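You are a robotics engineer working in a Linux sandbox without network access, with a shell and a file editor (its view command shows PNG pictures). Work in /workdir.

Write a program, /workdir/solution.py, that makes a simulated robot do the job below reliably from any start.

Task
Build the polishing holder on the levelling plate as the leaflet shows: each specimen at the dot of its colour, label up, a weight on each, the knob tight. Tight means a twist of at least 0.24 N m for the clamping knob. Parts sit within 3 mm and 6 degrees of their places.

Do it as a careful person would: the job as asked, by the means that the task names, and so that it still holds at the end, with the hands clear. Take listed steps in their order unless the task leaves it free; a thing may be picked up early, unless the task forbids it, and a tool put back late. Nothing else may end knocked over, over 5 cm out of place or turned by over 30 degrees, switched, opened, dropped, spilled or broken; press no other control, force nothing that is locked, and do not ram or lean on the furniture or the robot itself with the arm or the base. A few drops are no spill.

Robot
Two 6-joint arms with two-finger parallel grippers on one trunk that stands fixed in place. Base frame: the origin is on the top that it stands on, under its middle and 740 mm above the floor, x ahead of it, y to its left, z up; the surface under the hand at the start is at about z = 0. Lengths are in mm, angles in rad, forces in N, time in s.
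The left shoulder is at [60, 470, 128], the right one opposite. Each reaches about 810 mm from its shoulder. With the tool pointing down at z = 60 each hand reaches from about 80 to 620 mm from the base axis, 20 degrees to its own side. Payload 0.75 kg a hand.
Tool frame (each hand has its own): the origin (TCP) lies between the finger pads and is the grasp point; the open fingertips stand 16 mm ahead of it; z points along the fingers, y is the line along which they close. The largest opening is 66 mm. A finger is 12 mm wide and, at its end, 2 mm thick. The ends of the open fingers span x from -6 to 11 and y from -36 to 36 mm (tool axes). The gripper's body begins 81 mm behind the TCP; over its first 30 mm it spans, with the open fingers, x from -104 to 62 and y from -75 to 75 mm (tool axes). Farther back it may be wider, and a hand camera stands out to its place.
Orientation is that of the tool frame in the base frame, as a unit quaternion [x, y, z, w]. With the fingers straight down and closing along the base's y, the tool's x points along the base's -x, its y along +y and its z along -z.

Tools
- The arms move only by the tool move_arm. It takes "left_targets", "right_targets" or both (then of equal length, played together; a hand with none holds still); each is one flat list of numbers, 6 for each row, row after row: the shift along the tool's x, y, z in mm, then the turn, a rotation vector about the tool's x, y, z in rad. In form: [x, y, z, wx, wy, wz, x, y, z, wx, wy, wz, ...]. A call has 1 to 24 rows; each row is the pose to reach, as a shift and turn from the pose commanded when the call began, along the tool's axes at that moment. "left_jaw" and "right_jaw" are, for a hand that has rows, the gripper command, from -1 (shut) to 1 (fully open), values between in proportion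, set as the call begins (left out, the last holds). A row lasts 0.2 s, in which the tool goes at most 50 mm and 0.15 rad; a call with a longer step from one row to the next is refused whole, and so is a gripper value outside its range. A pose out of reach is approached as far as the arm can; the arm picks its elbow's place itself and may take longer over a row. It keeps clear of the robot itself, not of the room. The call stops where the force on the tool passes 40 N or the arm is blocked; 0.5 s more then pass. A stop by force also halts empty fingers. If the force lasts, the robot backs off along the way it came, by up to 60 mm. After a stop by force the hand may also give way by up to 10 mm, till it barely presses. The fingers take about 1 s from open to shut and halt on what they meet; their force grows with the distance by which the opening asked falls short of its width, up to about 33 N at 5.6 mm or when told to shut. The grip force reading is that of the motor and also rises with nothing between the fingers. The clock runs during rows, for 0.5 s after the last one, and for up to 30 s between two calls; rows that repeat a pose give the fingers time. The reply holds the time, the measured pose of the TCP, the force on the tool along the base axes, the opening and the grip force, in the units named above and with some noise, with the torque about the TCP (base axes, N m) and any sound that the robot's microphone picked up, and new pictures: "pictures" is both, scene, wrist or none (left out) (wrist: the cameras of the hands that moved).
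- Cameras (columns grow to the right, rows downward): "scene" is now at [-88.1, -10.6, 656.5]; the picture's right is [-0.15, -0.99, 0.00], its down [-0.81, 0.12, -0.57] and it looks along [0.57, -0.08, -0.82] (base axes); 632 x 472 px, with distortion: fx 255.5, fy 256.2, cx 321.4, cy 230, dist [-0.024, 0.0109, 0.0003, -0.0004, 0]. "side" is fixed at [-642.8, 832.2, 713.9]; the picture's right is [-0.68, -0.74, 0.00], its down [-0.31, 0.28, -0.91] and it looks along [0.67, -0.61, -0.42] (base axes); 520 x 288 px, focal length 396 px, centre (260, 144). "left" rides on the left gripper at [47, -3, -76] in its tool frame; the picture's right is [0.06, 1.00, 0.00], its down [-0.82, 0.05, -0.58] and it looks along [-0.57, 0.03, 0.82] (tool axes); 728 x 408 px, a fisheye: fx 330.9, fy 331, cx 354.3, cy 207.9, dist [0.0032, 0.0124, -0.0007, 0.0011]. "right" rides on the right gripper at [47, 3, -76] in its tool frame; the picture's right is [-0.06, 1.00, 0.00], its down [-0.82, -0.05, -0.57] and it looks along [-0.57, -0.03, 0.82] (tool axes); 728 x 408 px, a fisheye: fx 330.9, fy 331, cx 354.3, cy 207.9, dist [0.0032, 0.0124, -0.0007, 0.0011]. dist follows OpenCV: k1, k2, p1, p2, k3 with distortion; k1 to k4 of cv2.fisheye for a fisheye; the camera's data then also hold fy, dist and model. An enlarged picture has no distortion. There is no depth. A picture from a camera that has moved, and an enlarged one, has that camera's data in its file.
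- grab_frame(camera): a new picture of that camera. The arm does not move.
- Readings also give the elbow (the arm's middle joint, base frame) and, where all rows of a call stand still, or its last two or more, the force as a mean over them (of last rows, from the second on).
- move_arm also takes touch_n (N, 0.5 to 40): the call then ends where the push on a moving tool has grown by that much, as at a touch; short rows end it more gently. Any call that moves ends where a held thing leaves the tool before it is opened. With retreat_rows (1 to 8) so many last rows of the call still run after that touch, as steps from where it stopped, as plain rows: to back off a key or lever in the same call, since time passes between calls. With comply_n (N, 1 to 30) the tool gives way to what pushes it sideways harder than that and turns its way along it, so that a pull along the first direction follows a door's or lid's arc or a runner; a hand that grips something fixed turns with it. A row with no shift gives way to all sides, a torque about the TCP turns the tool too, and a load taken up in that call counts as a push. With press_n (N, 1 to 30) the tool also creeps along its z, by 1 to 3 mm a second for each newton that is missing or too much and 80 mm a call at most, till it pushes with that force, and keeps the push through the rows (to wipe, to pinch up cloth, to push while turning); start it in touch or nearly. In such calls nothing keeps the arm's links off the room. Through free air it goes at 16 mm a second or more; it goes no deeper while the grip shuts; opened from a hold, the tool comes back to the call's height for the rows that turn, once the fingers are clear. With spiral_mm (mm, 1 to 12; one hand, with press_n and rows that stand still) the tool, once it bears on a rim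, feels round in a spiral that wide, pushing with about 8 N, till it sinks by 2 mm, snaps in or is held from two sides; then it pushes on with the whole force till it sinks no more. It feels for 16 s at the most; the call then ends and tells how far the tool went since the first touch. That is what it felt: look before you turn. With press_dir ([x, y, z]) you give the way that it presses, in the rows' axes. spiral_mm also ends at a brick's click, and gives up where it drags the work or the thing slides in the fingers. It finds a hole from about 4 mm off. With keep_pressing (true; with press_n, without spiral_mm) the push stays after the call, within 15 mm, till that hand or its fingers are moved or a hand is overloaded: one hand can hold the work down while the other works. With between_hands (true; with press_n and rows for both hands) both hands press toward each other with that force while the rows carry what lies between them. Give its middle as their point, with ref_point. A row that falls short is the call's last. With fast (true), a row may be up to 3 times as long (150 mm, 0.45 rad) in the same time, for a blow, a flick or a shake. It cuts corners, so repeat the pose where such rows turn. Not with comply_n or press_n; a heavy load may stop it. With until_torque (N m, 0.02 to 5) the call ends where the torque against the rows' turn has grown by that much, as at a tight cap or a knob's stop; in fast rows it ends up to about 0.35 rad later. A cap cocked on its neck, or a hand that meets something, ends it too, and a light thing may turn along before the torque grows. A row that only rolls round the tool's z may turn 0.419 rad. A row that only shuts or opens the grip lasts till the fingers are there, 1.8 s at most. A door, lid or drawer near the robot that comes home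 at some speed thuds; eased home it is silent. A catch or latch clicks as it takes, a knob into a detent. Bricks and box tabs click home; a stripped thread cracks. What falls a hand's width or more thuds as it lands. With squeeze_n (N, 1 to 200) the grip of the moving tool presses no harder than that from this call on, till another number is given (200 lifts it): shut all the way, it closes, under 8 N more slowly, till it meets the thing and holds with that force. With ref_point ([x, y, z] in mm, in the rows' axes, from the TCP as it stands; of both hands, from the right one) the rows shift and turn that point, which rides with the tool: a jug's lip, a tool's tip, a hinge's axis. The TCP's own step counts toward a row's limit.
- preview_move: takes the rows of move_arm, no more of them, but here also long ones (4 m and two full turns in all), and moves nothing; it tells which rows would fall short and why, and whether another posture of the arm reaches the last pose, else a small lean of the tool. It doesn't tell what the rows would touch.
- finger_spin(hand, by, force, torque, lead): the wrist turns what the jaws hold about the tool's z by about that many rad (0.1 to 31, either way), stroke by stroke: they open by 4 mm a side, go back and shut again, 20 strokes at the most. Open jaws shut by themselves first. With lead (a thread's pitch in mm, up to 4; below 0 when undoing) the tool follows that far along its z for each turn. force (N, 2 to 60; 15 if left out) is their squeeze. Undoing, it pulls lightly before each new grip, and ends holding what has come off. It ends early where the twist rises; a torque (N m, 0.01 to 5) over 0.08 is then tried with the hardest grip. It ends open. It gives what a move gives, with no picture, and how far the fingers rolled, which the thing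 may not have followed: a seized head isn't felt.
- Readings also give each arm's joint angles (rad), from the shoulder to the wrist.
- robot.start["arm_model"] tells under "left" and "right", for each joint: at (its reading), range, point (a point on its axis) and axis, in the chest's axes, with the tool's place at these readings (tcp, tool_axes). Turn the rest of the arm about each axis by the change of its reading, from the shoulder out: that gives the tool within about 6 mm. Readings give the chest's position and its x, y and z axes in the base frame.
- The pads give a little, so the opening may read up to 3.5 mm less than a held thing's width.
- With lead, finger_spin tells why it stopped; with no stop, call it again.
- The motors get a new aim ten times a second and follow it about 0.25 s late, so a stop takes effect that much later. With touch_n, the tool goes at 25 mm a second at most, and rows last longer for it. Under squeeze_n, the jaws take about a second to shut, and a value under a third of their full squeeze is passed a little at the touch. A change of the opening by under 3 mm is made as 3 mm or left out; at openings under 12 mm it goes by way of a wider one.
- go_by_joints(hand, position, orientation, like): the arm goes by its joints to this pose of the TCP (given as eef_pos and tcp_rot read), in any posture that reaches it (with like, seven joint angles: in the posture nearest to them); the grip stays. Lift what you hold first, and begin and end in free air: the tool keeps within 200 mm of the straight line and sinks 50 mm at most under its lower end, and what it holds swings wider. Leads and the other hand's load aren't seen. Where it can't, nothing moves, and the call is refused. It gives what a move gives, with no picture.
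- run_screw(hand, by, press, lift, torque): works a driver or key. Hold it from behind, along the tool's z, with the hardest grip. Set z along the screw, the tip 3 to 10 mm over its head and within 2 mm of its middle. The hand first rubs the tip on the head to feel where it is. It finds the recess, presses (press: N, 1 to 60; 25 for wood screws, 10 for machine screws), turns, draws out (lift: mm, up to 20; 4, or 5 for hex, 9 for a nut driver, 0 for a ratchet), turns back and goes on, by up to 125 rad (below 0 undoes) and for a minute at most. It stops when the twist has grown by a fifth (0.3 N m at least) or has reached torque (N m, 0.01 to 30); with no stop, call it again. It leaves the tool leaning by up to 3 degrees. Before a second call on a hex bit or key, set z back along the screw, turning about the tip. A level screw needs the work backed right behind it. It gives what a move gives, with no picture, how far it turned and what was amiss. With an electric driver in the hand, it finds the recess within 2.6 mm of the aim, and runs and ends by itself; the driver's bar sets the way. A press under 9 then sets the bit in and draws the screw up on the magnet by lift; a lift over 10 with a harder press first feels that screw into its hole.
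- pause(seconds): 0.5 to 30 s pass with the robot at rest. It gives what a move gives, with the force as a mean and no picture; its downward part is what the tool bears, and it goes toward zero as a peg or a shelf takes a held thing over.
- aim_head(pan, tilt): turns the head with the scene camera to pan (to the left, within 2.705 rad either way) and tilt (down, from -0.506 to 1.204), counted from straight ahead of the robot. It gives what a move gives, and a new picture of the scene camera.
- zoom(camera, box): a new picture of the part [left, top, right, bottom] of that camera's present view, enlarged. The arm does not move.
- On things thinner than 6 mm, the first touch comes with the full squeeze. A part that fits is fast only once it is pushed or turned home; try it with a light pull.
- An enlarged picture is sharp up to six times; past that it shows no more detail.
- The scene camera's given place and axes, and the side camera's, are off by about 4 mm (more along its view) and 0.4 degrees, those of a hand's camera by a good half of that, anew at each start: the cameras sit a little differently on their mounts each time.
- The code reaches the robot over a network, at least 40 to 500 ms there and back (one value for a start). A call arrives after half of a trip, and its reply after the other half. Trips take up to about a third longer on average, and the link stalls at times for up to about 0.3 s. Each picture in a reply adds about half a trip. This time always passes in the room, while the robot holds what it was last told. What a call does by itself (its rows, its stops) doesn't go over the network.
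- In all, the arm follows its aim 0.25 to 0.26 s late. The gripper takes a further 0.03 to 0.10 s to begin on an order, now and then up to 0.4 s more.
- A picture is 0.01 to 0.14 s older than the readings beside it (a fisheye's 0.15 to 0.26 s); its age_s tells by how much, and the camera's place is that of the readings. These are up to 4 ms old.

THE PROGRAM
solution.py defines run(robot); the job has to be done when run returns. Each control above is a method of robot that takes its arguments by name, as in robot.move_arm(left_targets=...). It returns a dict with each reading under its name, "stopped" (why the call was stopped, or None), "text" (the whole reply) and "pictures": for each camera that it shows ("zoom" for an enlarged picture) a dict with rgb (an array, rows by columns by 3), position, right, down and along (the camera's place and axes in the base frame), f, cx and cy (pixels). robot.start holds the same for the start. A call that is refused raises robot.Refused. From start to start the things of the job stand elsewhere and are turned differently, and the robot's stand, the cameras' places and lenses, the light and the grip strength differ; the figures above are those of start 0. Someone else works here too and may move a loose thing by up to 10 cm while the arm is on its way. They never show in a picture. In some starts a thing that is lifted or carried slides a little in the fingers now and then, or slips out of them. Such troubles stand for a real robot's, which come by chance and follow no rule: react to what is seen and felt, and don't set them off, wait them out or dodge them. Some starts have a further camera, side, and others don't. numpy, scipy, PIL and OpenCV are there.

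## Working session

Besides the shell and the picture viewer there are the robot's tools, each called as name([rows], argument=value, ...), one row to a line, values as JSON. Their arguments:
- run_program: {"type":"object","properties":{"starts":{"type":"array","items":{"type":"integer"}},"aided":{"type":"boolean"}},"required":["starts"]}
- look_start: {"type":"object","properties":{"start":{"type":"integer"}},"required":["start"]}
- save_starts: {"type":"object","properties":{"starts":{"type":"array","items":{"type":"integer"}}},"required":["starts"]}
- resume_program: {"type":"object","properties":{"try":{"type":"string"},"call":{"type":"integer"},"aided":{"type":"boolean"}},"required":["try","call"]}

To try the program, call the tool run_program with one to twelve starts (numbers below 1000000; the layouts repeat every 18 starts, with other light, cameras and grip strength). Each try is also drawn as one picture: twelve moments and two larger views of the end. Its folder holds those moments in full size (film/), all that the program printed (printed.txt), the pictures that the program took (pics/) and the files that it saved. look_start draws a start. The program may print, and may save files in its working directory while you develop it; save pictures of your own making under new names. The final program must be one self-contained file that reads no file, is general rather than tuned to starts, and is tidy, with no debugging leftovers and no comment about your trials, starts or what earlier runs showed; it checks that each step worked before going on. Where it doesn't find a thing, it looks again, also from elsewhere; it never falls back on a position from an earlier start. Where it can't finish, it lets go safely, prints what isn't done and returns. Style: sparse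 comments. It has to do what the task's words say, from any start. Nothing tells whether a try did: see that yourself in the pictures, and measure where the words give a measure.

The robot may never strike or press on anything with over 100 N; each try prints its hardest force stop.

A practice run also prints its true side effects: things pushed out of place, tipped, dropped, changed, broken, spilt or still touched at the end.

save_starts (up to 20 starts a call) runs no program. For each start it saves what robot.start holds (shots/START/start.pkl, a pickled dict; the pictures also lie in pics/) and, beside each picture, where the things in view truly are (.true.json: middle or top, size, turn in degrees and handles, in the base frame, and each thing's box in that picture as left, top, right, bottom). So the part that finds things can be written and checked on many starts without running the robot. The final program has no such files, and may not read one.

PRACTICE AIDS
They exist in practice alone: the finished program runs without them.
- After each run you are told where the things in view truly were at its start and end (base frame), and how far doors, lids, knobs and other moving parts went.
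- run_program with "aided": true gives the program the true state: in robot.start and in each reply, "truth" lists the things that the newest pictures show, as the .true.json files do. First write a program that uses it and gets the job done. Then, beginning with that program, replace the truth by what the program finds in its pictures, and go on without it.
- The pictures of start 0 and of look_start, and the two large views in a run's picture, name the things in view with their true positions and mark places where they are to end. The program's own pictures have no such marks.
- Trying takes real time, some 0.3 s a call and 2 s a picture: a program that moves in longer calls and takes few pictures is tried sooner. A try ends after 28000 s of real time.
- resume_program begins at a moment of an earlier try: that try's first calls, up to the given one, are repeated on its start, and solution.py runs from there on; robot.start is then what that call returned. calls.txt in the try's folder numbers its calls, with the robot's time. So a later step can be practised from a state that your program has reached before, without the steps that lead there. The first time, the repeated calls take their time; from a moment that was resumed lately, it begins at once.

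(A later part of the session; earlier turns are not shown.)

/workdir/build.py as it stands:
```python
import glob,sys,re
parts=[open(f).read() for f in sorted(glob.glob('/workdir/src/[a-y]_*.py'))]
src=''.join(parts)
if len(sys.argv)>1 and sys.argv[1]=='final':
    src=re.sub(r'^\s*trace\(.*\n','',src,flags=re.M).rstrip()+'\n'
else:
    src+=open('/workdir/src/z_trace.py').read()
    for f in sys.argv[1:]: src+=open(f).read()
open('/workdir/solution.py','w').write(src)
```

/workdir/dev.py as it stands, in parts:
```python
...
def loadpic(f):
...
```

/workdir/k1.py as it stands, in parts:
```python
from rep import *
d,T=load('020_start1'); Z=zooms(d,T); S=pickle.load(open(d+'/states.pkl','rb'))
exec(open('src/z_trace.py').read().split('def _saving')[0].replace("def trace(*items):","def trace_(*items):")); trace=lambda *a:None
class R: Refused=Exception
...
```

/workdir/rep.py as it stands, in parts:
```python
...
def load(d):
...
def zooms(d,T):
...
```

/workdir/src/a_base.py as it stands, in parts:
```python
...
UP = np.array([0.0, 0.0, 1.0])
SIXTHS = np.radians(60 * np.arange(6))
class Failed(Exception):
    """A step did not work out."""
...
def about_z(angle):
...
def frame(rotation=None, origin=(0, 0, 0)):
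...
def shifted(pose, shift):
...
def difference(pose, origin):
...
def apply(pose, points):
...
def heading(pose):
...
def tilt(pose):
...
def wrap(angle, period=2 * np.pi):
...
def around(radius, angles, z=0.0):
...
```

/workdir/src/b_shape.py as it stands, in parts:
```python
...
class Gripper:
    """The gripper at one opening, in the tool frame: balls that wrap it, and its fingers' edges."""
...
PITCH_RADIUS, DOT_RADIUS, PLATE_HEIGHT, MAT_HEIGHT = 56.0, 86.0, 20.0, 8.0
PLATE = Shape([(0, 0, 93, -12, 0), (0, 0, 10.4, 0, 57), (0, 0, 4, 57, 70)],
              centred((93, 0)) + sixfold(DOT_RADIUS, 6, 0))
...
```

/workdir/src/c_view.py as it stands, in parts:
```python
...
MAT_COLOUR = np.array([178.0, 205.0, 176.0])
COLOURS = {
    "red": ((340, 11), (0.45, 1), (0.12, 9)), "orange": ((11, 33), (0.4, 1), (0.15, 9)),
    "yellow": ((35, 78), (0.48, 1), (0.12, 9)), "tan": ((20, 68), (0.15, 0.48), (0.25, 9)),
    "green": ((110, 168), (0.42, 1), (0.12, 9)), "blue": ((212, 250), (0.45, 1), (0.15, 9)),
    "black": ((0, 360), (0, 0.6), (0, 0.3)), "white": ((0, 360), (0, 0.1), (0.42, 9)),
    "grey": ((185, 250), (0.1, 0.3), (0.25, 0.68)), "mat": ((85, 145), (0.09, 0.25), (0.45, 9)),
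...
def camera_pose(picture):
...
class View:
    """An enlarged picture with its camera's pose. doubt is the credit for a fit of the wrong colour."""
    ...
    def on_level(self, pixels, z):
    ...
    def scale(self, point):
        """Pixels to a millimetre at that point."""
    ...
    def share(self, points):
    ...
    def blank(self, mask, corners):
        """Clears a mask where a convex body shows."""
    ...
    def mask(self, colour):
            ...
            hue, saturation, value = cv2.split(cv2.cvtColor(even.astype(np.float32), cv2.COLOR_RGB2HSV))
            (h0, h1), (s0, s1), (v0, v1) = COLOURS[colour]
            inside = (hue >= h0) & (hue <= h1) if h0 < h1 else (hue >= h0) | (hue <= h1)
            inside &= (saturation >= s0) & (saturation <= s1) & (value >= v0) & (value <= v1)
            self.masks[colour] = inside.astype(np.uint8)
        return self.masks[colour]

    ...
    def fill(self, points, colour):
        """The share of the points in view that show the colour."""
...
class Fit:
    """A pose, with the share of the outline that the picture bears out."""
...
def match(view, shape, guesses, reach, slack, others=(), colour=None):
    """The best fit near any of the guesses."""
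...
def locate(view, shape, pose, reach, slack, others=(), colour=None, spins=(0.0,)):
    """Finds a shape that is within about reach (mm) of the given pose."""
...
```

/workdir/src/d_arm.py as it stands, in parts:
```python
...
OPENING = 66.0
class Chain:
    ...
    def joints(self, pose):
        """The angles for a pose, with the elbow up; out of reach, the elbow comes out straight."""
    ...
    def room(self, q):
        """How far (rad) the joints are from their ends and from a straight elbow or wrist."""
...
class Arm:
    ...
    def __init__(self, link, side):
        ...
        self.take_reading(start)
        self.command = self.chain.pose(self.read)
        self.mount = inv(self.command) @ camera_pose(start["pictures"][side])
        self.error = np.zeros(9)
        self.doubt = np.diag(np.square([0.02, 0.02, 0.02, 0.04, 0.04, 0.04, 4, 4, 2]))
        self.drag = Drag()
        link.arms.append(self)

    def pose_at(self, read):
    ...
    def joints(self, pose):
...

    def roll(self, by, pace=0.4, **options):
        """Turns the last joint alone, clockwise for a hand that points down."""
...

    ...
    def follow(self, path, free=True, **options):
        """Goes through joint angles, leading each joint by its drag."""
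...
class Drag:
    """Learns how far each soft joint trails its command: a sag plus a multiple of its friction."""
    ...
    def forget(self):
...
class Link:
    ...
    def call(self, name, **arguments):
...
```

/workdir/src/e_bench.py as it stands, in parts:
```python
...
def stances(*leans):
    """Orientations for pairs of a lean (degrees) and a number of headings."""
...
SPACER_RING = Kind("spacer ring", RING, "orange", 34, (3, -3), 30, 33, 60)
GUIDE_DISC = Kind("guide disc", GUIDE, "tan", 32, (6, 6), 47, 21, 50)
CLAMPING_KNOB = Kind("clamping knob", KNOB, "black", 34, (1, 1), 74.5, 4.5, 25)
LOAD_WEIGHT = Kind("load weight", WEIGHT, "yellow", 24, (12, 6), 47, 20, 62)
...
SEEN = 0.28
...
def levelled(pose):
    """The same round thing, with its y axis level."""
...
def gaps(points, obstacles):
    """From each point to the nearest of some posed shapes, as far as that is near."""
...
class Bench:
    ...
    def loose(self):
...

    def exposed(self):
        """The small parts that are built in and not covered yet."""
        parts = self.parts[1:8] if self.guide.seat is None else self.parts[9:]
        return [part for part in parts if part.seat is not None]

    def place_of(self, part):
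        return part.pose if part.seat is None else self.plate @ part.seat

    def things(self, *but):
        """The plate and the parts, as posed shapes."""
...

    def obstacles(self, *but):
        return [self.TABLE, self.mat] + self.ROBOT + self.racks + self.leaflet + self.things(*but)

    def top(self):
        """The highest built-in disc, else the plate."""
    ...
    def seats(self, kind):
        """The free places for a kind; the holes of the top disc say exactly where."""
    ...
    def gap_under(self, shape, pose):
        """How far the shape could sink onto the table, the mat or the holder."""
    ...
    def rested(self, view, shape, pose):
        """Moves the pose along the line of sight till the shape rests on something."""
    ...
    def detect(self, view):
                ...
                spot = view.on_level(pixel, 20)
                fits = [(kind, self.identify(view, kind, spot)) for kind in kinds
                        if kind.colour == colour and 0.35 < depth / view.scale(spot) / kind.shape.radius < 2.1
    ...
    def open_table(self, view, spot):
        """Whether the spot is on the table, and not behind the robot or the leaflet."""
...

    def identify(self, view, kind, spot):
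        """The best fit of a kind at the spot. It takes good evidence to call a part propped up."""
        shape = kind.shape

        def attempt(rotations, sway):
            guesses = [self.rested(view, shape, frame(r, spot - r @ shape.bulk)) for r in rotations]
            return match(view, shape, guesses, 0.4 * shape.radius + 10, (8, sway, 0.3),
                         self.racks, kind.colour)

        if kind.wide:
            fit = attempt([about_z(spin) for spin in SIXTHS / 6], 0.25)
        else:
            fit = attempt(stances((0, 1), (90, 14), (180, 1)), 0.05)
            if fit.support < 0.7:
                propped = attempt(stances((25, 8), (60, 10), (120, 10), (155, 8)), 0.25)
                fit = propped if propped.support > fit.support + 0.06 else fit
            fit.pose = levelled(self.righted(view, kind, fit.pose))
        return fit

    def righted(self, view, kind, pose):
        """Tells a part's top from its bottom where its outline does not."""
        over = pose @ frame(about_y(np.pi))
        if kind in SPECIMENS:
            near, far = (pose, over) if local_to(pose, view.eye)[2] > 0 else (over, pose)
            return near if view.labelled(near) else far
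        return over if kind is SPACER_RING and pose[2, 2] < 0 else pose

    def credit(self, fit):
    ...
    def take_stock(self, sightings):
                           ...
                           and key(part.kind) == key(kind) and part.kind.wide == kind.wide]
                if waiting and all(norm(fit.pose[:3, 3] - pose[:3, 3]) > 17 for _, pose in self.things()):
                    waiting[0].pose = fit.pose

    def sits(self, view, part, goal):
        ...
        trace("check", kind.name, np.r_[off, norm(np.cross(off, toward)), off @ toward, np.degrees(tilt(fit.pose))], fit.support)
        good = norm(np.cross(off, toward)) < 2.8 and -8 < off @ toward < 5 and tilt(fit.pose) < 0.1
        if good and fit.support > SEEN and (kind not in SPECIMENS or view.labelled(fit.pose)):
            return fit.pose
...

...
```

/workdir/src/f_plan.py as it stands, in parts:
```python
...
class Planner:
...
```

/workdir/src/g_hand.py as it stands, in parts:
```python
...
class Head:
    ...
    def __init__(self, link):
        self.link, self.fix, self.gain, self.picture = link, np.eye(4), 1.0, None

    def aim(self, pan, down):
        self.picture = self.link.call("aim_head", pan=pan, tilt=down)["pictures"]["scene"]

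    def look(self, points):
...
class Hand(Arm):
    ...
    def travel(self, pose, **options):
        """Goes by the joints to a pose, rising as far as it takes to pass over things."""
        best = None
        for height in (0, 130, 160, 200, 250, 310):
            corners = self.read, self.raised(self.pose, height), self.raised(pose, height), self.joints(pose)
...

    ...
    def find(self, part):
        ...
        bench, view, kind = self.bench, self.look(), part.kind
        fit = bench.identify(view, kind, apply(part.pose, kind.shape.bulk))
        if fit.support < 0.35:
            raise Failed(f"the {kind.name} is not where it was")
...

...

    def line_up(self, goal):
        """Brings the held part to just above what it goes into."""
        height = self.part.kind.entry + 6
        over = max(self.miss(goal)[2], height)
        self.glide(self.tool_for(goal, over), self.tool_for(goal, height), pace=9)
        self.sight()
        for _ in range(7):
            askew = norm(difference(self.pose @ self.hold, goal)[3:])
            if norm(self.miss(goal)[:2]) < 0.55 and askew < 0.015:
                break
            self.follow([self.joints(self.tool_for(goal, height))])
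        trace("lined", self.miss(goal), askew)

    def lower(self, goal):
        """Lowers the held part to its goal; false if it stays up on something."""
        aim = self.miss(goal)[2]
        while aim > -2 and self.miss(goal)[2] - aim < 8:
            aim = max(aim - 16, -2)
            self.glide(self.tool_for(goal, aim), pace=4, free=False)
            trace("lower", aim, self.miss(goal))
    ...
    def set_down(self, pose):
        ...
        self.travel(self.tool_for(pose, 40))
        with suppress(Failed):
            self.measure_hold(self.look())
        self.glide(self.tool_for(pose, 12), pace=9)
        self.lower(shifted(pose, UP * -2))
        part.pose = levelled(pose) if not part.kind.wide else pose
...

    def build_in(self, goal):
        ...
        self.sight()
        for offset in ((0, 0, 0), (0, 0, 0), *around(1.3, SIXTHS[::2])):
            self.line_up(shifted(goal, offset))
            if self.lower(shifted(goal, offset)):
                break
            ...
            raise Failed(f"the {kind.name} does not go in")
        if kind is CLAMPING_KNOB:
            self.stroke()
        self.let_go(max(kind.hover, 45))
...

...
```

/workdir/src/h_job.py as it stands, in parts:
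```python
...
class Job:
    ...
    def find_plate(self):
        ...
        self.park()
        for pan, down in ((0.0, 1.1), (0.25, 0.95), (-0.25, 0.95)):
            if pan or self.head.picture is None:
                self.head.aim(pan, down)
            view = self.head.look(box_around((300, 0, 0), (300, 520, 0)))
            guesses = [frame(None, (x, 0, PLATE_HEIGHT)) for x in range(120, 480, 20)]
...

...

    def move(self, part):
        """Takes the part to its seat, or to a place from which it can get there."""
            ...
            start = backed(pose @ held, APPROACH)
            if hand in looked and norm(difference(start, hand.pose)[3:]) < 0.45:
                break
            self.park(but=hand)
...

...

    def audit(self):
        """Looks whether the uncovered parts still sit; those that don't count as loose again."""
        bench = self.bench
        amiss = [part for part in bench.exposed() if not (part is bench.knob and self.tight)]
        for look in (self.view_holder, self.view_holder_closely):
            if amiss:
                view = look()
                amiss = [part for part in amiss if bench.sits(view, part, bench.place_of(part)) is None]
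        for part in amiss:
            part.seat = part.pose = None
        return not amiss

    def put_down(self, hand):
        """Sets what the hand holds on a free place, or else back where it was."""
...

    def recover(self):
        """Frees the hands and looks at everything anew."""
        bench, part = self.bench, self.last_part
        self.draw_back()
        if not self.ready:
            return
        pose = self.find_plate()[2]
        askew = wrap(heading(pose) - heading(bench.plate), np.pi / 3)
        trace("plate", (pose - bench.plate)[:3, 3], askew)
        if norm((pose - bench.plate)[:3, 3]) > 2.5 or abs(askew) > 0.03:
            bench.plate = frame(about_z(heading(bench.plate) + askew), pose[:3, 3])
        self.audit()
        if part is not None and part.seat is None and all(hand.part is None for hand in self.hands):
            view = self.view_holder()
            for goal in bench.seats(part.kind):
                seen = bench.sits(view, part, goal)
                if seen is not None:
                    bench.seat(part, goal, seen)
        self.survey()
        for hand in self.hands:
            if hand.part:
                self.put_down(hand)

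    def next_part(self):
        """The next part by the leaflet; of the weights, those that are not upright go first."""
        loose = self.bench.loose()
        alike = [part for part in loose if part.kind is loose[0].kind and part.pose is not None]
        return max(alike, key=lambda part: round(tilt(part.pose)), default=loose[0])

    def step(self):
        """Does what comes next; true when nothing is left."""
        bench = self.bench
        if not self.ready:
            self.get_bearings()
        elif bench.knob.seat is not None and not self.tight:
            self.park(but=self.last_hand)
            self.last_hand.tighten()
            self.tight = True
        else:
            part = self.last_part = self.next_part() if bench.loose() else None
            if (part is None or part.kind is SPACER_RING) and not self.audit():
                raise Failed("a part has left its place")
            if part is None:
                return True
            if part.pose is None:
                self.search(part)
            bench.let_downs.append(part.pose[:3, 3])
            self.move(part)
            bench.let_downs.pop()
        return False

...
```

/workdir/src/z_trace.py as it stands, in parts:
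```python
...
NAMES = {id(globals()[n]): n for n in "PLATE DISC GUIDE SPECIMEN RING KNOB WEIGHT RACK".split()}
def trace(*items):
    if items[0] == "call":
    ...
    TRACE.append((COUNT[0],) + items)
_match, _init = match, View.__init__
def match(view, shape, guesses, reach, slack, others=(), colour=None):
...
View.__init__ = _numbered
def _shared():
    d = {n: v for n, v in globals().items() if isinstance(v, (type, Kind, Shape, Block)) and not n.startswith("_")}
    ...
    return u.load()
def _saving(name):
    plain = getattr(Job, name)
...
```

```bash
cd /workdir && export OMP_NUM_THREADS=1; python3 ins.py 019 020; cp -r src /tmp/src_020; python3 - <<'E'
import re
def sub(f,a,b,n=1):
    s=open('src/'+f).read(); assert s.count(a)>=1,(f,a); assert n!=1 or s.count(a)==1,(f,a,s.count(a)); open('src/'+f,'w').write(s.replace(a,b))
# colours
s=open('src/c_view.py').read(); i=s.index('COLOURS = {'); j=s.index('}\n',i)+2
s=s[:i]+'''COLOURS = [
    ("red", (340, 11), (0.45, 1), (0.12, 9)), ("orange", (11, 33), (0.4, 1), (0.15, 9)),
    ("yellow", (35, 78), (0.48, 1), (0.12, 9)), ("tan", (20, 68), (0.15, 0.48), (0.25, 9)),
    ("green", (110, 168), (0.42, 1), (0.12, 9)), ("blue", (212, 250), (0.45, 1), (0.15, 9)),
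    ("black", (0, 360), (0, 0.6), (0, 0.3)), ("black", (0, 360), (0, 0.19), (0.3, 0.43)),
    ("white", (0, 360), (0, 0.1), (0.42, 9)), ("grey", (185, 250), (0.1, 0.3), (0.25, 0.68)),
    ("mat", (85, 145), (0.09, 0.25), (0.45, 9)),
]
'''+s[j:]
open('src/c_view.py','w').write(s)
sub('c_view.py','''            (h0, h1), (s0, s1), (v0, v1) = COLOURS[colour]
            inside = (hue >= h0) & (hue <= h1) if h0 < h1 else (hue >= h0) | (hue <= h1)
            inside &= (saturation >= s0) & (saturation <= s1) & (value >= v0) & (value <= v1)
            self.masks[colour] = inside.astype(np.uint8)
''','''            self.masks[colour] = np.zeros_like(self.free)
            for (h0, h1), (s0, s1), (v0, v1) in (ranges for name, *ranges in COLOURS if name == colour):
                inside = (hue >= h0) & (hue <= h1) if h0 < h1 else (hue >= h0) | (hue <= h1)
                inside &= (saturation >= s0) & (saturation <= s1) & (value >= v0) & (value <= v1)
                self.masks[colour] |= inside
''')
# command re-sync
sub('d_arm.py','''        self.drag = Drag()
        link.arms''','''        self.drag = Drag()
        self.drag_before_stop = self.drag.state.copy()
        link.arms''')
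sub('d_arm.py','''            self.command = self.chain.pose(self.read)
            self.drag.forget()
''','''            self.command = self.chain.pose(self.read)
            self.drag.forget()
            if self.drag_before_stop is None:
                self.drag_before_stop = self.drag.state.copy()
''')
sub('d_arm.py','''    def roll(self, by''','''    def restate(self):
        """At the start and after a stop the robot's command is known only roughly; this sets it."""
        if self.drag_before_stop is not None:
            q = self.read + self.drag_before_stop[:, 0]
            pose = self.chain.pose(q)
            self.link.call("go_by_joints", hand=self.side, position=pose[:3, 3].tolist(),
                           orientation=Rotation.from_matrix(pose[:3, :3]).as_quat().tolist(),
                           like=np.insert(q, 2, 0).tolist())
            self.command, self.drag.state, self.drag_before_stop = pose, self.drag_before_stop, None
            self.drag.forget()

    def roll(self, by''')
E
python3 - <<'E'
import pickle
T=pickle.load(open('/workdir/runs/021_start3/trace.pkl','rb')) if __import__('os').path.exists('/workdir/runs/021_start3/trace.pkl') else []
for t in T:
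    if t[1]=='call' and t[2]=='go_by_joints': print(t[4]['text'][:300], t[4]['stopped']); break
E
grep -m3 go_by runs/021_start3/calls.txt
```

```text
specimen disc first tries 8 blocked first 0 blocked later 0 | max lag of good ones 3.2 final -1.2..0.6
specimen first tries 48 blocked first 1 blocked later 3 | max lag of good ones 6.7 final -1.7..0.7
     7:130@6.7 7:133@7.3 7:139@8.7 7:143@7.2
ring first tries 8 blocked first 0 blocked later 0 | max lag of good ones 3.3 final -0.3..0.7
guide disc first tries 7 blocked first 0 blocked later 0 | max lag of good ones 1.8 final -1.4..-0.3
knob first tries 8 blocked first 2 blocked later 4 | max lag of good ones 0.0 final 0.6..1.0
     4:245@5.4 3:249@5.4 3:253@5.0 3:261@5.3 3:268@4.5 3:273@3.4
weight first tries 40 blocked first 1 blocked later 1 | max lag of good ones 7.9 final -1.9..2.5
     3:429@17.5 3:434@14.3
clock: 490.5
left_eef_pos: [296.2, 468.2, 309.6]
left_tcp_rot: [-0.037, 0.998, -0.038, 0.026]
left_wrist_force: [-0.4, 0.0, 0.2]
left_torque: [0.0, -0.01, 0.01]
left_width: 39.7
left_grip_force: 0.0
left_joint angles: [-0.056, -0.405, 0.0, 1.702, 0.077, 1.794, 0.037]
left_elbow: [-2.9, 466.2, 427.1] None
313 490.5 s go_by_joints
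358 541.8 s go_by_joints
359 542.7 s go_by_joints
```

```bash
cd /workdir && cat > ed.py <<'E'
def sub(f,a,b):
    s=open('/workdir/src/'+f).read(); assert s.count(a)==1,(f,a,s.count(a)); open('/workdir/src/'+f,'w').write(s.replace(a,b))
def method(f,name,new,cls=None):
    import re
    s=open('/workdir/src/'+f).read(); k=s.index('class '+cls) if cls else 0
    m=re.compile(r'^( *)def '+name+r'\(',re.M).search(s,k); ind=m.group(1)
    e=re.compile(r'\n\n+(?= {0,%d}\S)'%len(ind)).search(s,m.end())
    open('/workdir/src/'+f,'w').write(s[:m.start()]+new.strip('\n')+(s[e.start():] if e else '\n\n\n'))
E
python3 - <<'E'
from ed import *
method('d_arm.py','restate','''
    def restate(self):
        """At the start and after a stop the robot's command is known only roughly; this sets it."""
        if self.drag_before_stop is None:
            return
        q = self.read + self.drag_before_stop[:, 0]
        pose = self.chain.pose(q)
        reply = self.link.call("go_by_joints", hand=self.side, position=pose[:3, 3].tolist(),
                               orientation=Rotation.from_matrix(pose[:3, :3]).as_quat().tolist(),
                               like=np.insert(q, 2, 0).tolist())
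        self.command = pose
        self.drag.forget()
        if not reply["stopped"]:
            self.drag.state, self.drag_before_stop = self.drag_before_stop, None
''')
sub('g_hand.py','''        best = None
        for height in''','''        with suppress(Failed):
            self.restate()
        best = None
        for height in''')
sub('g_hand.py','''        self.link, self.fix, self.gain, self.picture = link, np.eye(4), 1.0, None

    def aim(self, pan, down):
        self.picture = self.link.call("aim_head", pan=pan, tilt=down)["pictures"]["scene"]
''','''        self.link, self.fix, self.gain = link, np.eye(4), 1.0
        self.angles = self.picture = None

    def aim(self, pan, down):
        if self.angles != (pan, down):
            self.picture = self.link.call("aim_head", pan=pan, tilt=down)["pictures"]["scene"]
            self.angles = pan, down
''')
method('g_hand.py','lower','''
    def lower(self, goal, entry=-20.0):
        """Lowers the held part to its goal, slowly where it enters; false if it stays up on something."""
        aim, lag = self.miss(goal)[2], 0.0
        while aim > -2 and lag < 5.5:
            slow = lag > 2.5 or 0 < aim - entry + 9 < 30
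            aim = max(min(aim - 4, max(entry - 3, aim - 10)) if slow else aim - 16, -2)
            self.glide(self.tool_for(goal, aim), pace=1 if slow else 4, free=False)
            lag = self.miss(goal)[2] - aim
            trace("lower", aim, self.miss(goal))
        return self.miss(goal)[2] < 3
''')
E
grep -n "lower(" src/*.py
```

```text
src/g_hand.py:272:    def lower(self, goal, entry=-20.0):
src/g_hand.py:296:        self.lower(shifted(pose, UP * -2))
src/g_hand.py:306:            if self.lower(shifted(goal, offset)):
```

```bash
cd /workdir && python3 - <<'E'
from ed import *
method('g_hand.py','lower','''
    def lower(self, goal, entry):
        """Lowers the held part to its goal, slowly past the entry; false if it stays up on something."""
        aim, lag = entry + 1, 0.0
        while aim > -2 and lag < 5.5:
            slow = lag > 2.5 or aim > entry - 9
            aim = max(aim - (4 if slow else 16), -2)
            self.glide(self.tool_for(goal, aim), pace=1 if slow else 4, free=False)
            lag = self.miss(goal)[2] - aim
            trace("lower", aim, self.miss(goal))
        return self.miss(goal)[2] < 3
''')
sub('g_hand.py','self.lower(shifted(pose, UP * -2))','self.lower(shifted(pose, UP * -2), 0)')
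method('g_hand.py','line_up','''
    def line_up(self, goal):
        """Brings the held part to just above what it goes into."""
        kind = self.part.kind
        height = kind.entry + 6
        over = max(self.miss(goal)[2], height)
        self.glide(self.tool_for(goal, over), self.tool_for(goal, height), pace=9)
        self.sight()
        tool, gripper = self.tool_for(goal, 0), Gripper(kind.width + SPARE_TO_LEAVE)
        if (self.chain.room(self.joints(tool)) < 0
                or Planner.crowding(gripper, tool, self.bench.obstacles(self.part)) == np.inf):
            raise Failed(f"the {kind.name} has slid too far in the fingers")
        for _ in range(7):
            askew = norm(difference(self.pose @ self.hold, goal)[3:])
            if norm(self.miss(goal)[:2]) < 0.55 and askew < 0.015:
                break
            self.follow([self.joints(self.tool_for(goal, height))])
        trace("lined", self.miss(goal), askew)
''')
sub('g_hand.py','''*around(1.3, SIXTHS[::2])):
            self.line_up(shifted(goal, offset))
            if self.lower(shifted(goal, offset)):''','''*around(1.3, SIXTHS[[0, 3, 1, 4, 2, 5]])):
            self.line_up(shifted(goal, offset))
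            if self.lower(shifted(goal, offset), kind.entry):''')
sub('g_hand.py','''        if kind is CLAMPING_KNOB:
            self.stroke()''','''        if kind is CLAMPING_KNOB and self.hold[2, 2] < -np.cos(0.06):
            self.stroke()''')
sub('e_bench.py','74.5, 4.5, 25)','74.5, 5.3, 25)')
sub('g_hand.py','''        fit = bench.identify(view, kind, apply(part.pose, kind.shape.bulk))
        if fit.support < 0.35:''','''        fits = [bench.identify(view, kind, apply(part.pose, kind.shape.bulk))]
        if fits[0].support < 0.55:
            fits.append(locate(view, kind.shape, part.pose, 20, (12, 0.15, 0.3), bench.fixed(), kind.colour,
                               SIXTHS / 6 if kind.wide else (0.0,)))
            fits += [fit for seen, fit in bench.detect(view, kind.colour)
                     if seen is kind and bench.vacant(fit.pose, part)]
        fit = max(fits, key=lambda fit: fit.support)
        if fit.support < 0.35:''')
# bench
sub('e_bench.py','''    def obstacles(self, *but):''','''    def fixed(self):
        """The racks, and the holder as far as it is built."""
        return self.racks + self.things(*self.loose())

    def vacant(self, pose, *but):
        return all(norm((pose - other)[:3, 3]) > 17 for _, other in self.things(*but)[1:])

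    def on_holder(self, part):
        return norm((part.pose - self.plate)[:2, 3]) < PLATE.radius + part.kind.shape.radius

    def obstacles(self, *but):''')
sub('e_bench.py','''                if waiting and all(norm(fit.pose[:3, 3] - pose[:3, 3]) > 17 for _, pose in self.things()):''','''                if waiting and self.vacant(fit.pose):''')
method('e_bench.py','detect','''
    def detect(self, view, only=None):
        """The loose parts that the view shows, as (kind, fit); only limits them to one colour."""
        kinds = list(dict.fromkeys(part.kind for part in self.loose()))
        built = [(part.kind.shape, self.place_of(part)) for part in self.parts
                 if part.seat is not None and not part.kind.wide]
        stroke = 2.5 * view.f / view.eye[2]
        found = []
        for colour in [only] if only else dict.fromkeys(kind.colour for kind in kinds):
            patches = cv2.drawContours(np.zeros_like(view.free), view.patches(colour, stroke), -1, 1, -1)
            for shape, pose in built + self.racks * (colour == "black"):
                view.blank(patches, apply(pose, shape.skin))
            for _ in range(14):
                _, depth, _, pixel = cv2.minMaxLoc(cv2.distanceTransform(patches, cv2.DIST_L2, 5))
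                if depth < 2 * stroke:
                    break
                spot = self.spot_at(view, pixel)
                fits = [(kind, self.identify(view, kind, spot)) for kind in kinds
                        if kind.colour == colour and 0.35 < depth / view.scale(spot) / kind.shape.radius < 2.1
                        and self.open_table(view, spot)]
                for kind, fit in fits if colour == "black" else ():
                    insert = apply(fit.pose, around(5.2, np.arange(20) * np.pi / 10, kind.shape.level))
                    fit.support *= 1 if (view.fill(insert, "yellow") > 0.2) == (kind is CLAMPING_KNOB) else 0.7
                kind, fit = max(fits, key=lambda pair: pair[1].support, default=(None, Fit(None)))
                if fit.support > SEEN and view.share(apply(fit.pose, kind.shape.skin)) > 0.7:
                    view.blank(patches, apply(fit.pose, kind.shape.skin))
                    if abs(self.gap_under(kind.shape, fit.pose)) < 9 or not kind.wide:
                        fit.pose = self.rested(view, kind.shape, fit.pose)
                    found.append((kind, fit))
                if fits:
                    cv2.circle(patches, pixel, int(depth) + 2, 0, -1)
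                else:
                    cv2.floodFill(patches, None, pixel, 0)
        return found

    def spot_at(self, view, pixel):
        """Where a part is that shows at the pixel: on the holder, else on the table."""
        shape, pose = self.top()
        level = pose[2, 3] + shape.level
        over = norm((view.on_level(pixel, level + 4) - pose[:3, 3])[:2]) < shape.radius
        return view.on_level(pixel, level + 12 if over else 20)
''')
method('e_bench.py','identify','''
    def identify(self, view, kind, spot):
        """The best fit of a kind at the spot. It takes good evidence to call a part propped up."""
        shape = kind.shape
        others = [(other, pose) for other, pose in self.fixed() if norm(pose[:3, 3] - spot) < other.size + 130]

        def attempt(rotations, sway, guesses=()):
            resting = [self.rested(view, shape, frame(r, spot - r @ shape.bulk)) for r in rotations]
            return match(view, shape, [*resting, *guesses], 0.4 * shape.radius + 10, (8, sway, 0.3),
                         others, kind.colour)

        if kind.wide:
            fit = attempt([about_z(spin) for spin in SIXTHS / 6], 0.25)
            if fit.support < 0.55:
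                rough = attempt(stances((0, 1), (12, 6), (24, 10), (36, 12)), 0.25).pose
                propped = locate(view, shape, rough, 30, (25, 0.15, 0.3), others, kind.colour, SIXTHS / 6)
                fit = propped if propped.support > fit.support + 0.06 else fit
            return fit
        holes = apply(self.plate, around(PITCH_RADIUS, SIXTHS, kind.seat))
        sunk = [frame(None, hole) for hole in holes if norm((hole - spot)[:2]) < 30]
        fit = attempt(stances((0, 1), (90, 14), (180, 1)), 0.05, sunk)
        if fit.support < 0.7:
            propped = attempt(stances((25, 8), (60, 10), (120, 10), (155, 8)), 0.25)
            fit = propped if propped.support > fit.support + 0.06 else fit
        fit.pose = levelled(self.righted(view, kind, fit.pose))
        return fit
''')
method('e_bench.py','credit','''
    def failures_at(self, pose):
        return sum(norm(pose[:3, 3] - spot) < 25 for spot in self.let_downs)

    def credit(self, fit):
        """A sighting counts less far from the mat, and where an earlier one came to nothing."""
        return fit.support - 0.001 * gaps(fit.pose[None, :3, 3], [self.mat])[0] - 0.1 * self.failures_at(fit.pose)
''')
sub('e_bench.py','''        good = norm(np.cross(off, toward)) < 2.8 and -8 < off @ toward < 5 and tilt(fit.pose) < 0.1
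''','''        play = 1.7 if kind is LOAD_WEIGHT else 1.0
        good = norm(np.cross(off, toward)) < 2.8 * play and tilt(fit.pose) < 0.1 * play and -8 < off @ toward < 5
''')
E
grep -n "self.things(\*self.loose())" src/*.py
```

```text
src/e_bench.py:95:        return self.racks + self.things(*self.loose())
src/e_bench.py:115:        built = self.things(*self.loose())
```

```bash
cd /workdir && python3 - <<'E'
from ed import *
sub('e_bench.py','self.things(*but)[1:])','self.things(*but))')
sub('h_job.py','''        for pan, down in ((0.0, 1.1), (0.25, 0.95), (-0.25, 0.95)):
            if pan or self.head.picture is None:
                self.head.aim(pan, down)
''','''        for angles in ((0.0, 1.1), (0.25, 0.95), (-0.25, 0.95), (0.0, 1.1)):
            self.head.aim(*angles)
''')
sub('h_job.py','''            if hand in looked and norm(difference(start, hand.pose)[3:]) < 0.45:
                break''','''            step = difference(start, hand.pose)
            if hand in looked and norm(step[:3]) < 45 and norm(step[3:]) < 0.45:
                break''')
sub('h_job.py','''    def move(self, part):''','''    def inspect(self, part):
        """Looks at a part from farther off, and from another side after each failure with it."""
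        roll = (0.0, 1.2, -1.2)[self.bench.failures_at(part.pose) % 3]
        for hand in sorted(self.hands, key=lambda hand: norm(hand.chain.shoulder - part.pose[:3, 3])):
            pose = hand.vantage(part.pose[:3, 3], 170 + part.kind.shape.radius, roll)
            if pose is not None:
                self.park(but=hand)
                hand.travel(pose, **hand.jaw(OPENING))
                return hand.find(part)

    def move(self, part):''')
method('h_job.py','audit','''
    def audit(self):
        """Looks whether the uncovered parts still sit; those that don't count as loose again."""
        bench = self.bench
        amiss = bench.exposed()
        for look in (self.view_holder, self.view_holder_closely):
            if amiss:
                view = look()
                amiss = [part for part in amiss if bench.sits(view, part, bench.place_of(part)) is None]
        for part in amiss:
            part.seat = part.pose = None
        return not amiss
''')
method('e_bench.py','exposed','''
    def exposed(self):
        """The small parts that are built in, and neither covered nor caught by the thread."""
        parts = self.parts[1:8] if self.guide.seat is None else self.parts[9:]
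        return [part for part in parts if part.seat is not None
                and (part is not self.knob or part.seat[2, 3] > CLAMPING_KNOB.seat - 2)]
''')
method('h_job.py','recover','''
    def recover(self):
        """Frees the hands and looks at everything anew."""
        bench, part = self.bench, self.last_part
        self.draw_back()
        if not self.ready:
            return
        with suppress(Failed):
            pose = self.find_plate()[2]
            askew = wrap(heading(pose) - heading(bench.plate), np.pi / 3)
            trace("plate", (pose - bench.plate)[:3, 3], askew)
            if norm((pose - bench.plate)[:3, 3]) > 2.5 or abs(askew) > 0.03:
                bench.plate = frame(about_z(heading(bench.plate) + askew), pose[:3, 3])
        if bench.knob.seat is not None and not self.tight:
            self.audit()
        elif part is not None and part.seat is None and all(hand.part is None for hand in self.hands):
            view, part.pose = self.view_holder(), None
            for goal in bench.seats(part.kind):
                seen = bench.sits(view, part, goal)
                if seen is not None:
                    bench.seat(part, goal, seen)
                    break
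        self.survey()
        for hand in self.hands:
            if hand.part:
                self.put_down(hand)
''')
method('h_job.py','next_part','''
    def next_part(self):
        """The next part by the leaflet; of its like, first what lies on the holder or has fallen over."""
        bench = self.bench
        loose = bench.loose()
        alike = [part for part in loose if part.kind.shape is loose[0].kind.shape]

        def urgency(part):
            if part.pose is None:
                return 2, 0, 0
            return (bench.on_holder(part), -bench.failures_at(part.pose),
                    part.kind is LOAD_WEIGHT and round(tilt(part.pose)))

        return max(alike, key=urgency)
''')
sub('h_job.py','''            if (part is None or part.kind is SPACER_RING) and not self.audit():
                raise Failed("a part has left its place")
            if part is None:
                return True
            if part.pose is None:
                self.search(part)
            bench.let_downs.append(part.pose[:3, 3])
            self.move(part)
            bench.let_downs.pop()
''','''            if part is not None and part.pose is None:
                self.search(part)
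            covering = part is not None and part.kind in (SPACER_RING, GUIDE_DISC) and not bench.on_holder(part)
            if (part is None or covering) and not self.audit():
                raise Failed("a part has left its place")
            if part is None:
                return True
            bench.let_downs.append(part.pose[:3, 3])
            if bench.failures_at(part.pose) > 1:
                self.inspect(part)
            self.move(part)
            bench.let_downs.pop()
''')
E
cat > st.py <<'E'
# helpers to replay perception offline on a saved job state
from rep import *
exec(open('/workdir/src/z_trace.py').read().split('_match, _init')[0].replace("def trace(*items):","def trace_(*items):")); trace=lambda *a:None
exec('def _shared'+open('/workdir/src/z_trace.py').read().split('def _shared')[1].split('def _saving')[0])
class R: Refused=Exception
def state(run,n):
    d,T=load(run); S=pickle.load(open(d+'/states.pkl','rb'))
    return d,T,zooms(d,T),load_state(S[max(k for k in S if k<=n)],R())
def scene(job,Z,n):
    c=loadpic(Z[n]); return View(c,camera_pose(c)@job.head.fix,job.head.gain)
def handview(job,T,Z,n):
    c=loadpic(Z[n]); side=[t for t in T if t[0]==n and t[1]=='call'][0][3]['camera']; hand=[h for h in job.hands if h.side==side][0]
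    pose=[t for t in T if t[1]=='fit' and t[3]==n][0][4]; v=View(c,pose,hand.gain,.6)
    w=[t for t in T if t[0]<n and t[1]=='call' and side+'_width' in t[4]][-1][4][side+'_width']
    for f in Gripper(w).fingers: v.blank(v.free,apply(pose@inv(hand.mount),f))
    return v
def show(k,f): return f'{k.name} {f.pose[:3,3].round()} t{np.degrees(tilt(f.pose)):.0f} s{f.support:.2f}'
E
cat > k3.py <<'E'
from st import *
import time
for run,a,b in (('020_start8',206,225),('020_start1',240,252),('020_start3',489,504)):
    d,T,Z,job=state(run,a); print(run)
    for n in range(a,b):
        if n in Z and loadpic(Z[n])['position'][2]>500:
            t=time.time(); v=scene(job,Z,n); print(n,[show(*p) for p in job.bench.detect(v)],'%.1f'%(time.time()-t))
print([show(*p) for p in job.bench.detect(handview(job,T,Z,503))])
E
OMP_NUM_THREADS=1 python3 k3.py | cut -c1-420
```

```text
020_start8
210 ['guide disc [350. 129.  39.] t18 s0.68', 'clamping knob [287. 380.  17.] t0 s0.74', 'load weight [665. 625.  12.] t90 s0.32', 'load weight [676. 551.  12.] t90 s0.29', 'load weight [ 336. -115.   31.] t24 s0.50', 'load weight [ 345. -265.   24.] t59 s0.46', 'load weight [ 337. -187.   31.] t22 s0.52', 'load weight [ 462. -118.   24.] t60 s0.57', 'load weight [ 429. -211.   23.] t61 s0.62', 'load weight [ 426. -3
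211 ['guide disc [349. 129.  40.] t19 s0.63'] 1.0
212 ['guide disc [349. 129.  40.] t19 s0.63'] 0.6
216 ['guide disc [349. 129.  40.] t19 s0.63'] 0.7
217 ['load weight [ 328. -185.   31.] t0 s0.55', 'load weight [ 329. -255.   31.] t0 s0.58'] 1.5
218 [] 1.0
219 ['clamping knob [287. 380.  17.] t0 s0.75'] 0.6
220 ['load weight [ 329. -255.   31.] t0 s0.62', 'load weight [ 328. -185.   31.] t0 s0.58', 'load weight [ 328. -114.   31.] t0 s0.50', 'load weight [ 409. -203.   31.] t1 s0.58', 'load weight [ 442. -114.   31.] t1 s0.65', 'load weight [ 410. -345.   23.] t1 s0.61'] 1.3
221 ['guide disc [349. 129.  40.] t18 s0.62', 'load weight [ 328. -114.   31.] t0 s0.45', 'load weight [ 328. -184.   31.] t0 s0.60', 'load weight [ 409. -203.   31.] t1 s0.60', 'load weight [ 442. -114.   31.] t1 s0.63'] 1.5
222 ['guide disc [349. 129.  40.] t18 s0.62', 'clamping knob [288. 380.  17.] t0 s0.75'] 2.0
223 [] 1.7
224 [] 0.0
020_start1
242 ['load weight [ 321. -277.   31.] t0 s0.56', 'load weight [ 398. -169.   31.] t0 s0.65'] 0.9
243 ['load weight [ 321. -346.   31.] t0 s0.55', 'load weight [ 320. -416.   31.] t0 s0.55', 'load weight [ 321. -277.   31.] t0 s0.60'] 1.0
244 ['clamping knob [295. 231.  17.] t1 s0.75'] 0.6
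245 ['clamping knob [295. 230.  17.] t0 s0.79'] 0.2
246 ['load weight [ 320. -416.   31.] t0 s0.59', 'load weight [ 321. -347.   31.] t0 s0.56', 'load weight [ 321. -277.   31.] t0 s0.59', 'load weight [ 380. -417.   31.] t1 s0.63', 'load weight [ 398. -169.   31.] t1 s0.66', 'load weight [ 418. -343.   31.] t0 s0.65'] 1.6
247 ['load weight [ 398. -169.   31.] t1 s0.65'] 0.7
248 ['clamping knob [296. 230.  17.] t0 s0.79'] 0.2
249 [] 0.0
250 [] 0.0
251 ['load weight [ 321. -347.   31.] t0 s0.60', 'load weight [ 321. -277.   31.] t0 s0.62', 'load weight [ 320. -416.   31.] t0 s0.58', 'load weight [ 380. -417.   31.] t1 s0.62', 'load weight [ 418. -344.   31.] t0 s0.65'] 1.4
020_start3
492 ['load weight [666. 516.  12.] t90 s0.33', 'load weight [676. 453.  12.] t90 s0.29', 'load weight [ 336. -236.   25.] t56 s0.47', 'load weight [ 391. -297.   20.] t90 s0.42', 'load weight [ 333. -457.   16.] t60 s0.58', 'load weight [676. 412.  14.] t66 s0.45'] 1.2
493 ['load weight [208. -90.  86.] t0 s0.54'] 0.7
494 ['load weight [209. -90.  86.] t1 s0.52'] 0.7
495 ['load weight [221. -94.  86.] t29 s0.56'] 0.7
496 ['load weight [ 322. -227.   31.] t0 s0.57', 'load weight [ 320. -444.   20.] t91 s0.53'] 0.5
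497 ['load weight [208. -90.  86.] t0 s0.57'] 0.6
498 [] 0.0
499 ['load weight [ 322. -227.   31.] t0 s0.59', 'load weight [ 320. -444.   20.] t91 s0.54', 'load weight [ 381. -297.   31.] t0 s0.58', 'load weight [208. -90.  86.] t0 s0.61'] 1.0
500 ['load weight [ 322. -227.   31.] t0 s0.57', 'load weight [208. -90.  86.] t0 s0.56'] 0.7
501 [] 0.0
['load weight [ 315. -435.   31.] t1 s0.61']
```

```bash
cd /workdir && export OMP_NUM_THREADS=1; python3 build.py && python3 -c "import solution" && python3 -m pyflakes solution.py 2>/dev/null | head
```

```text
(no output)
```

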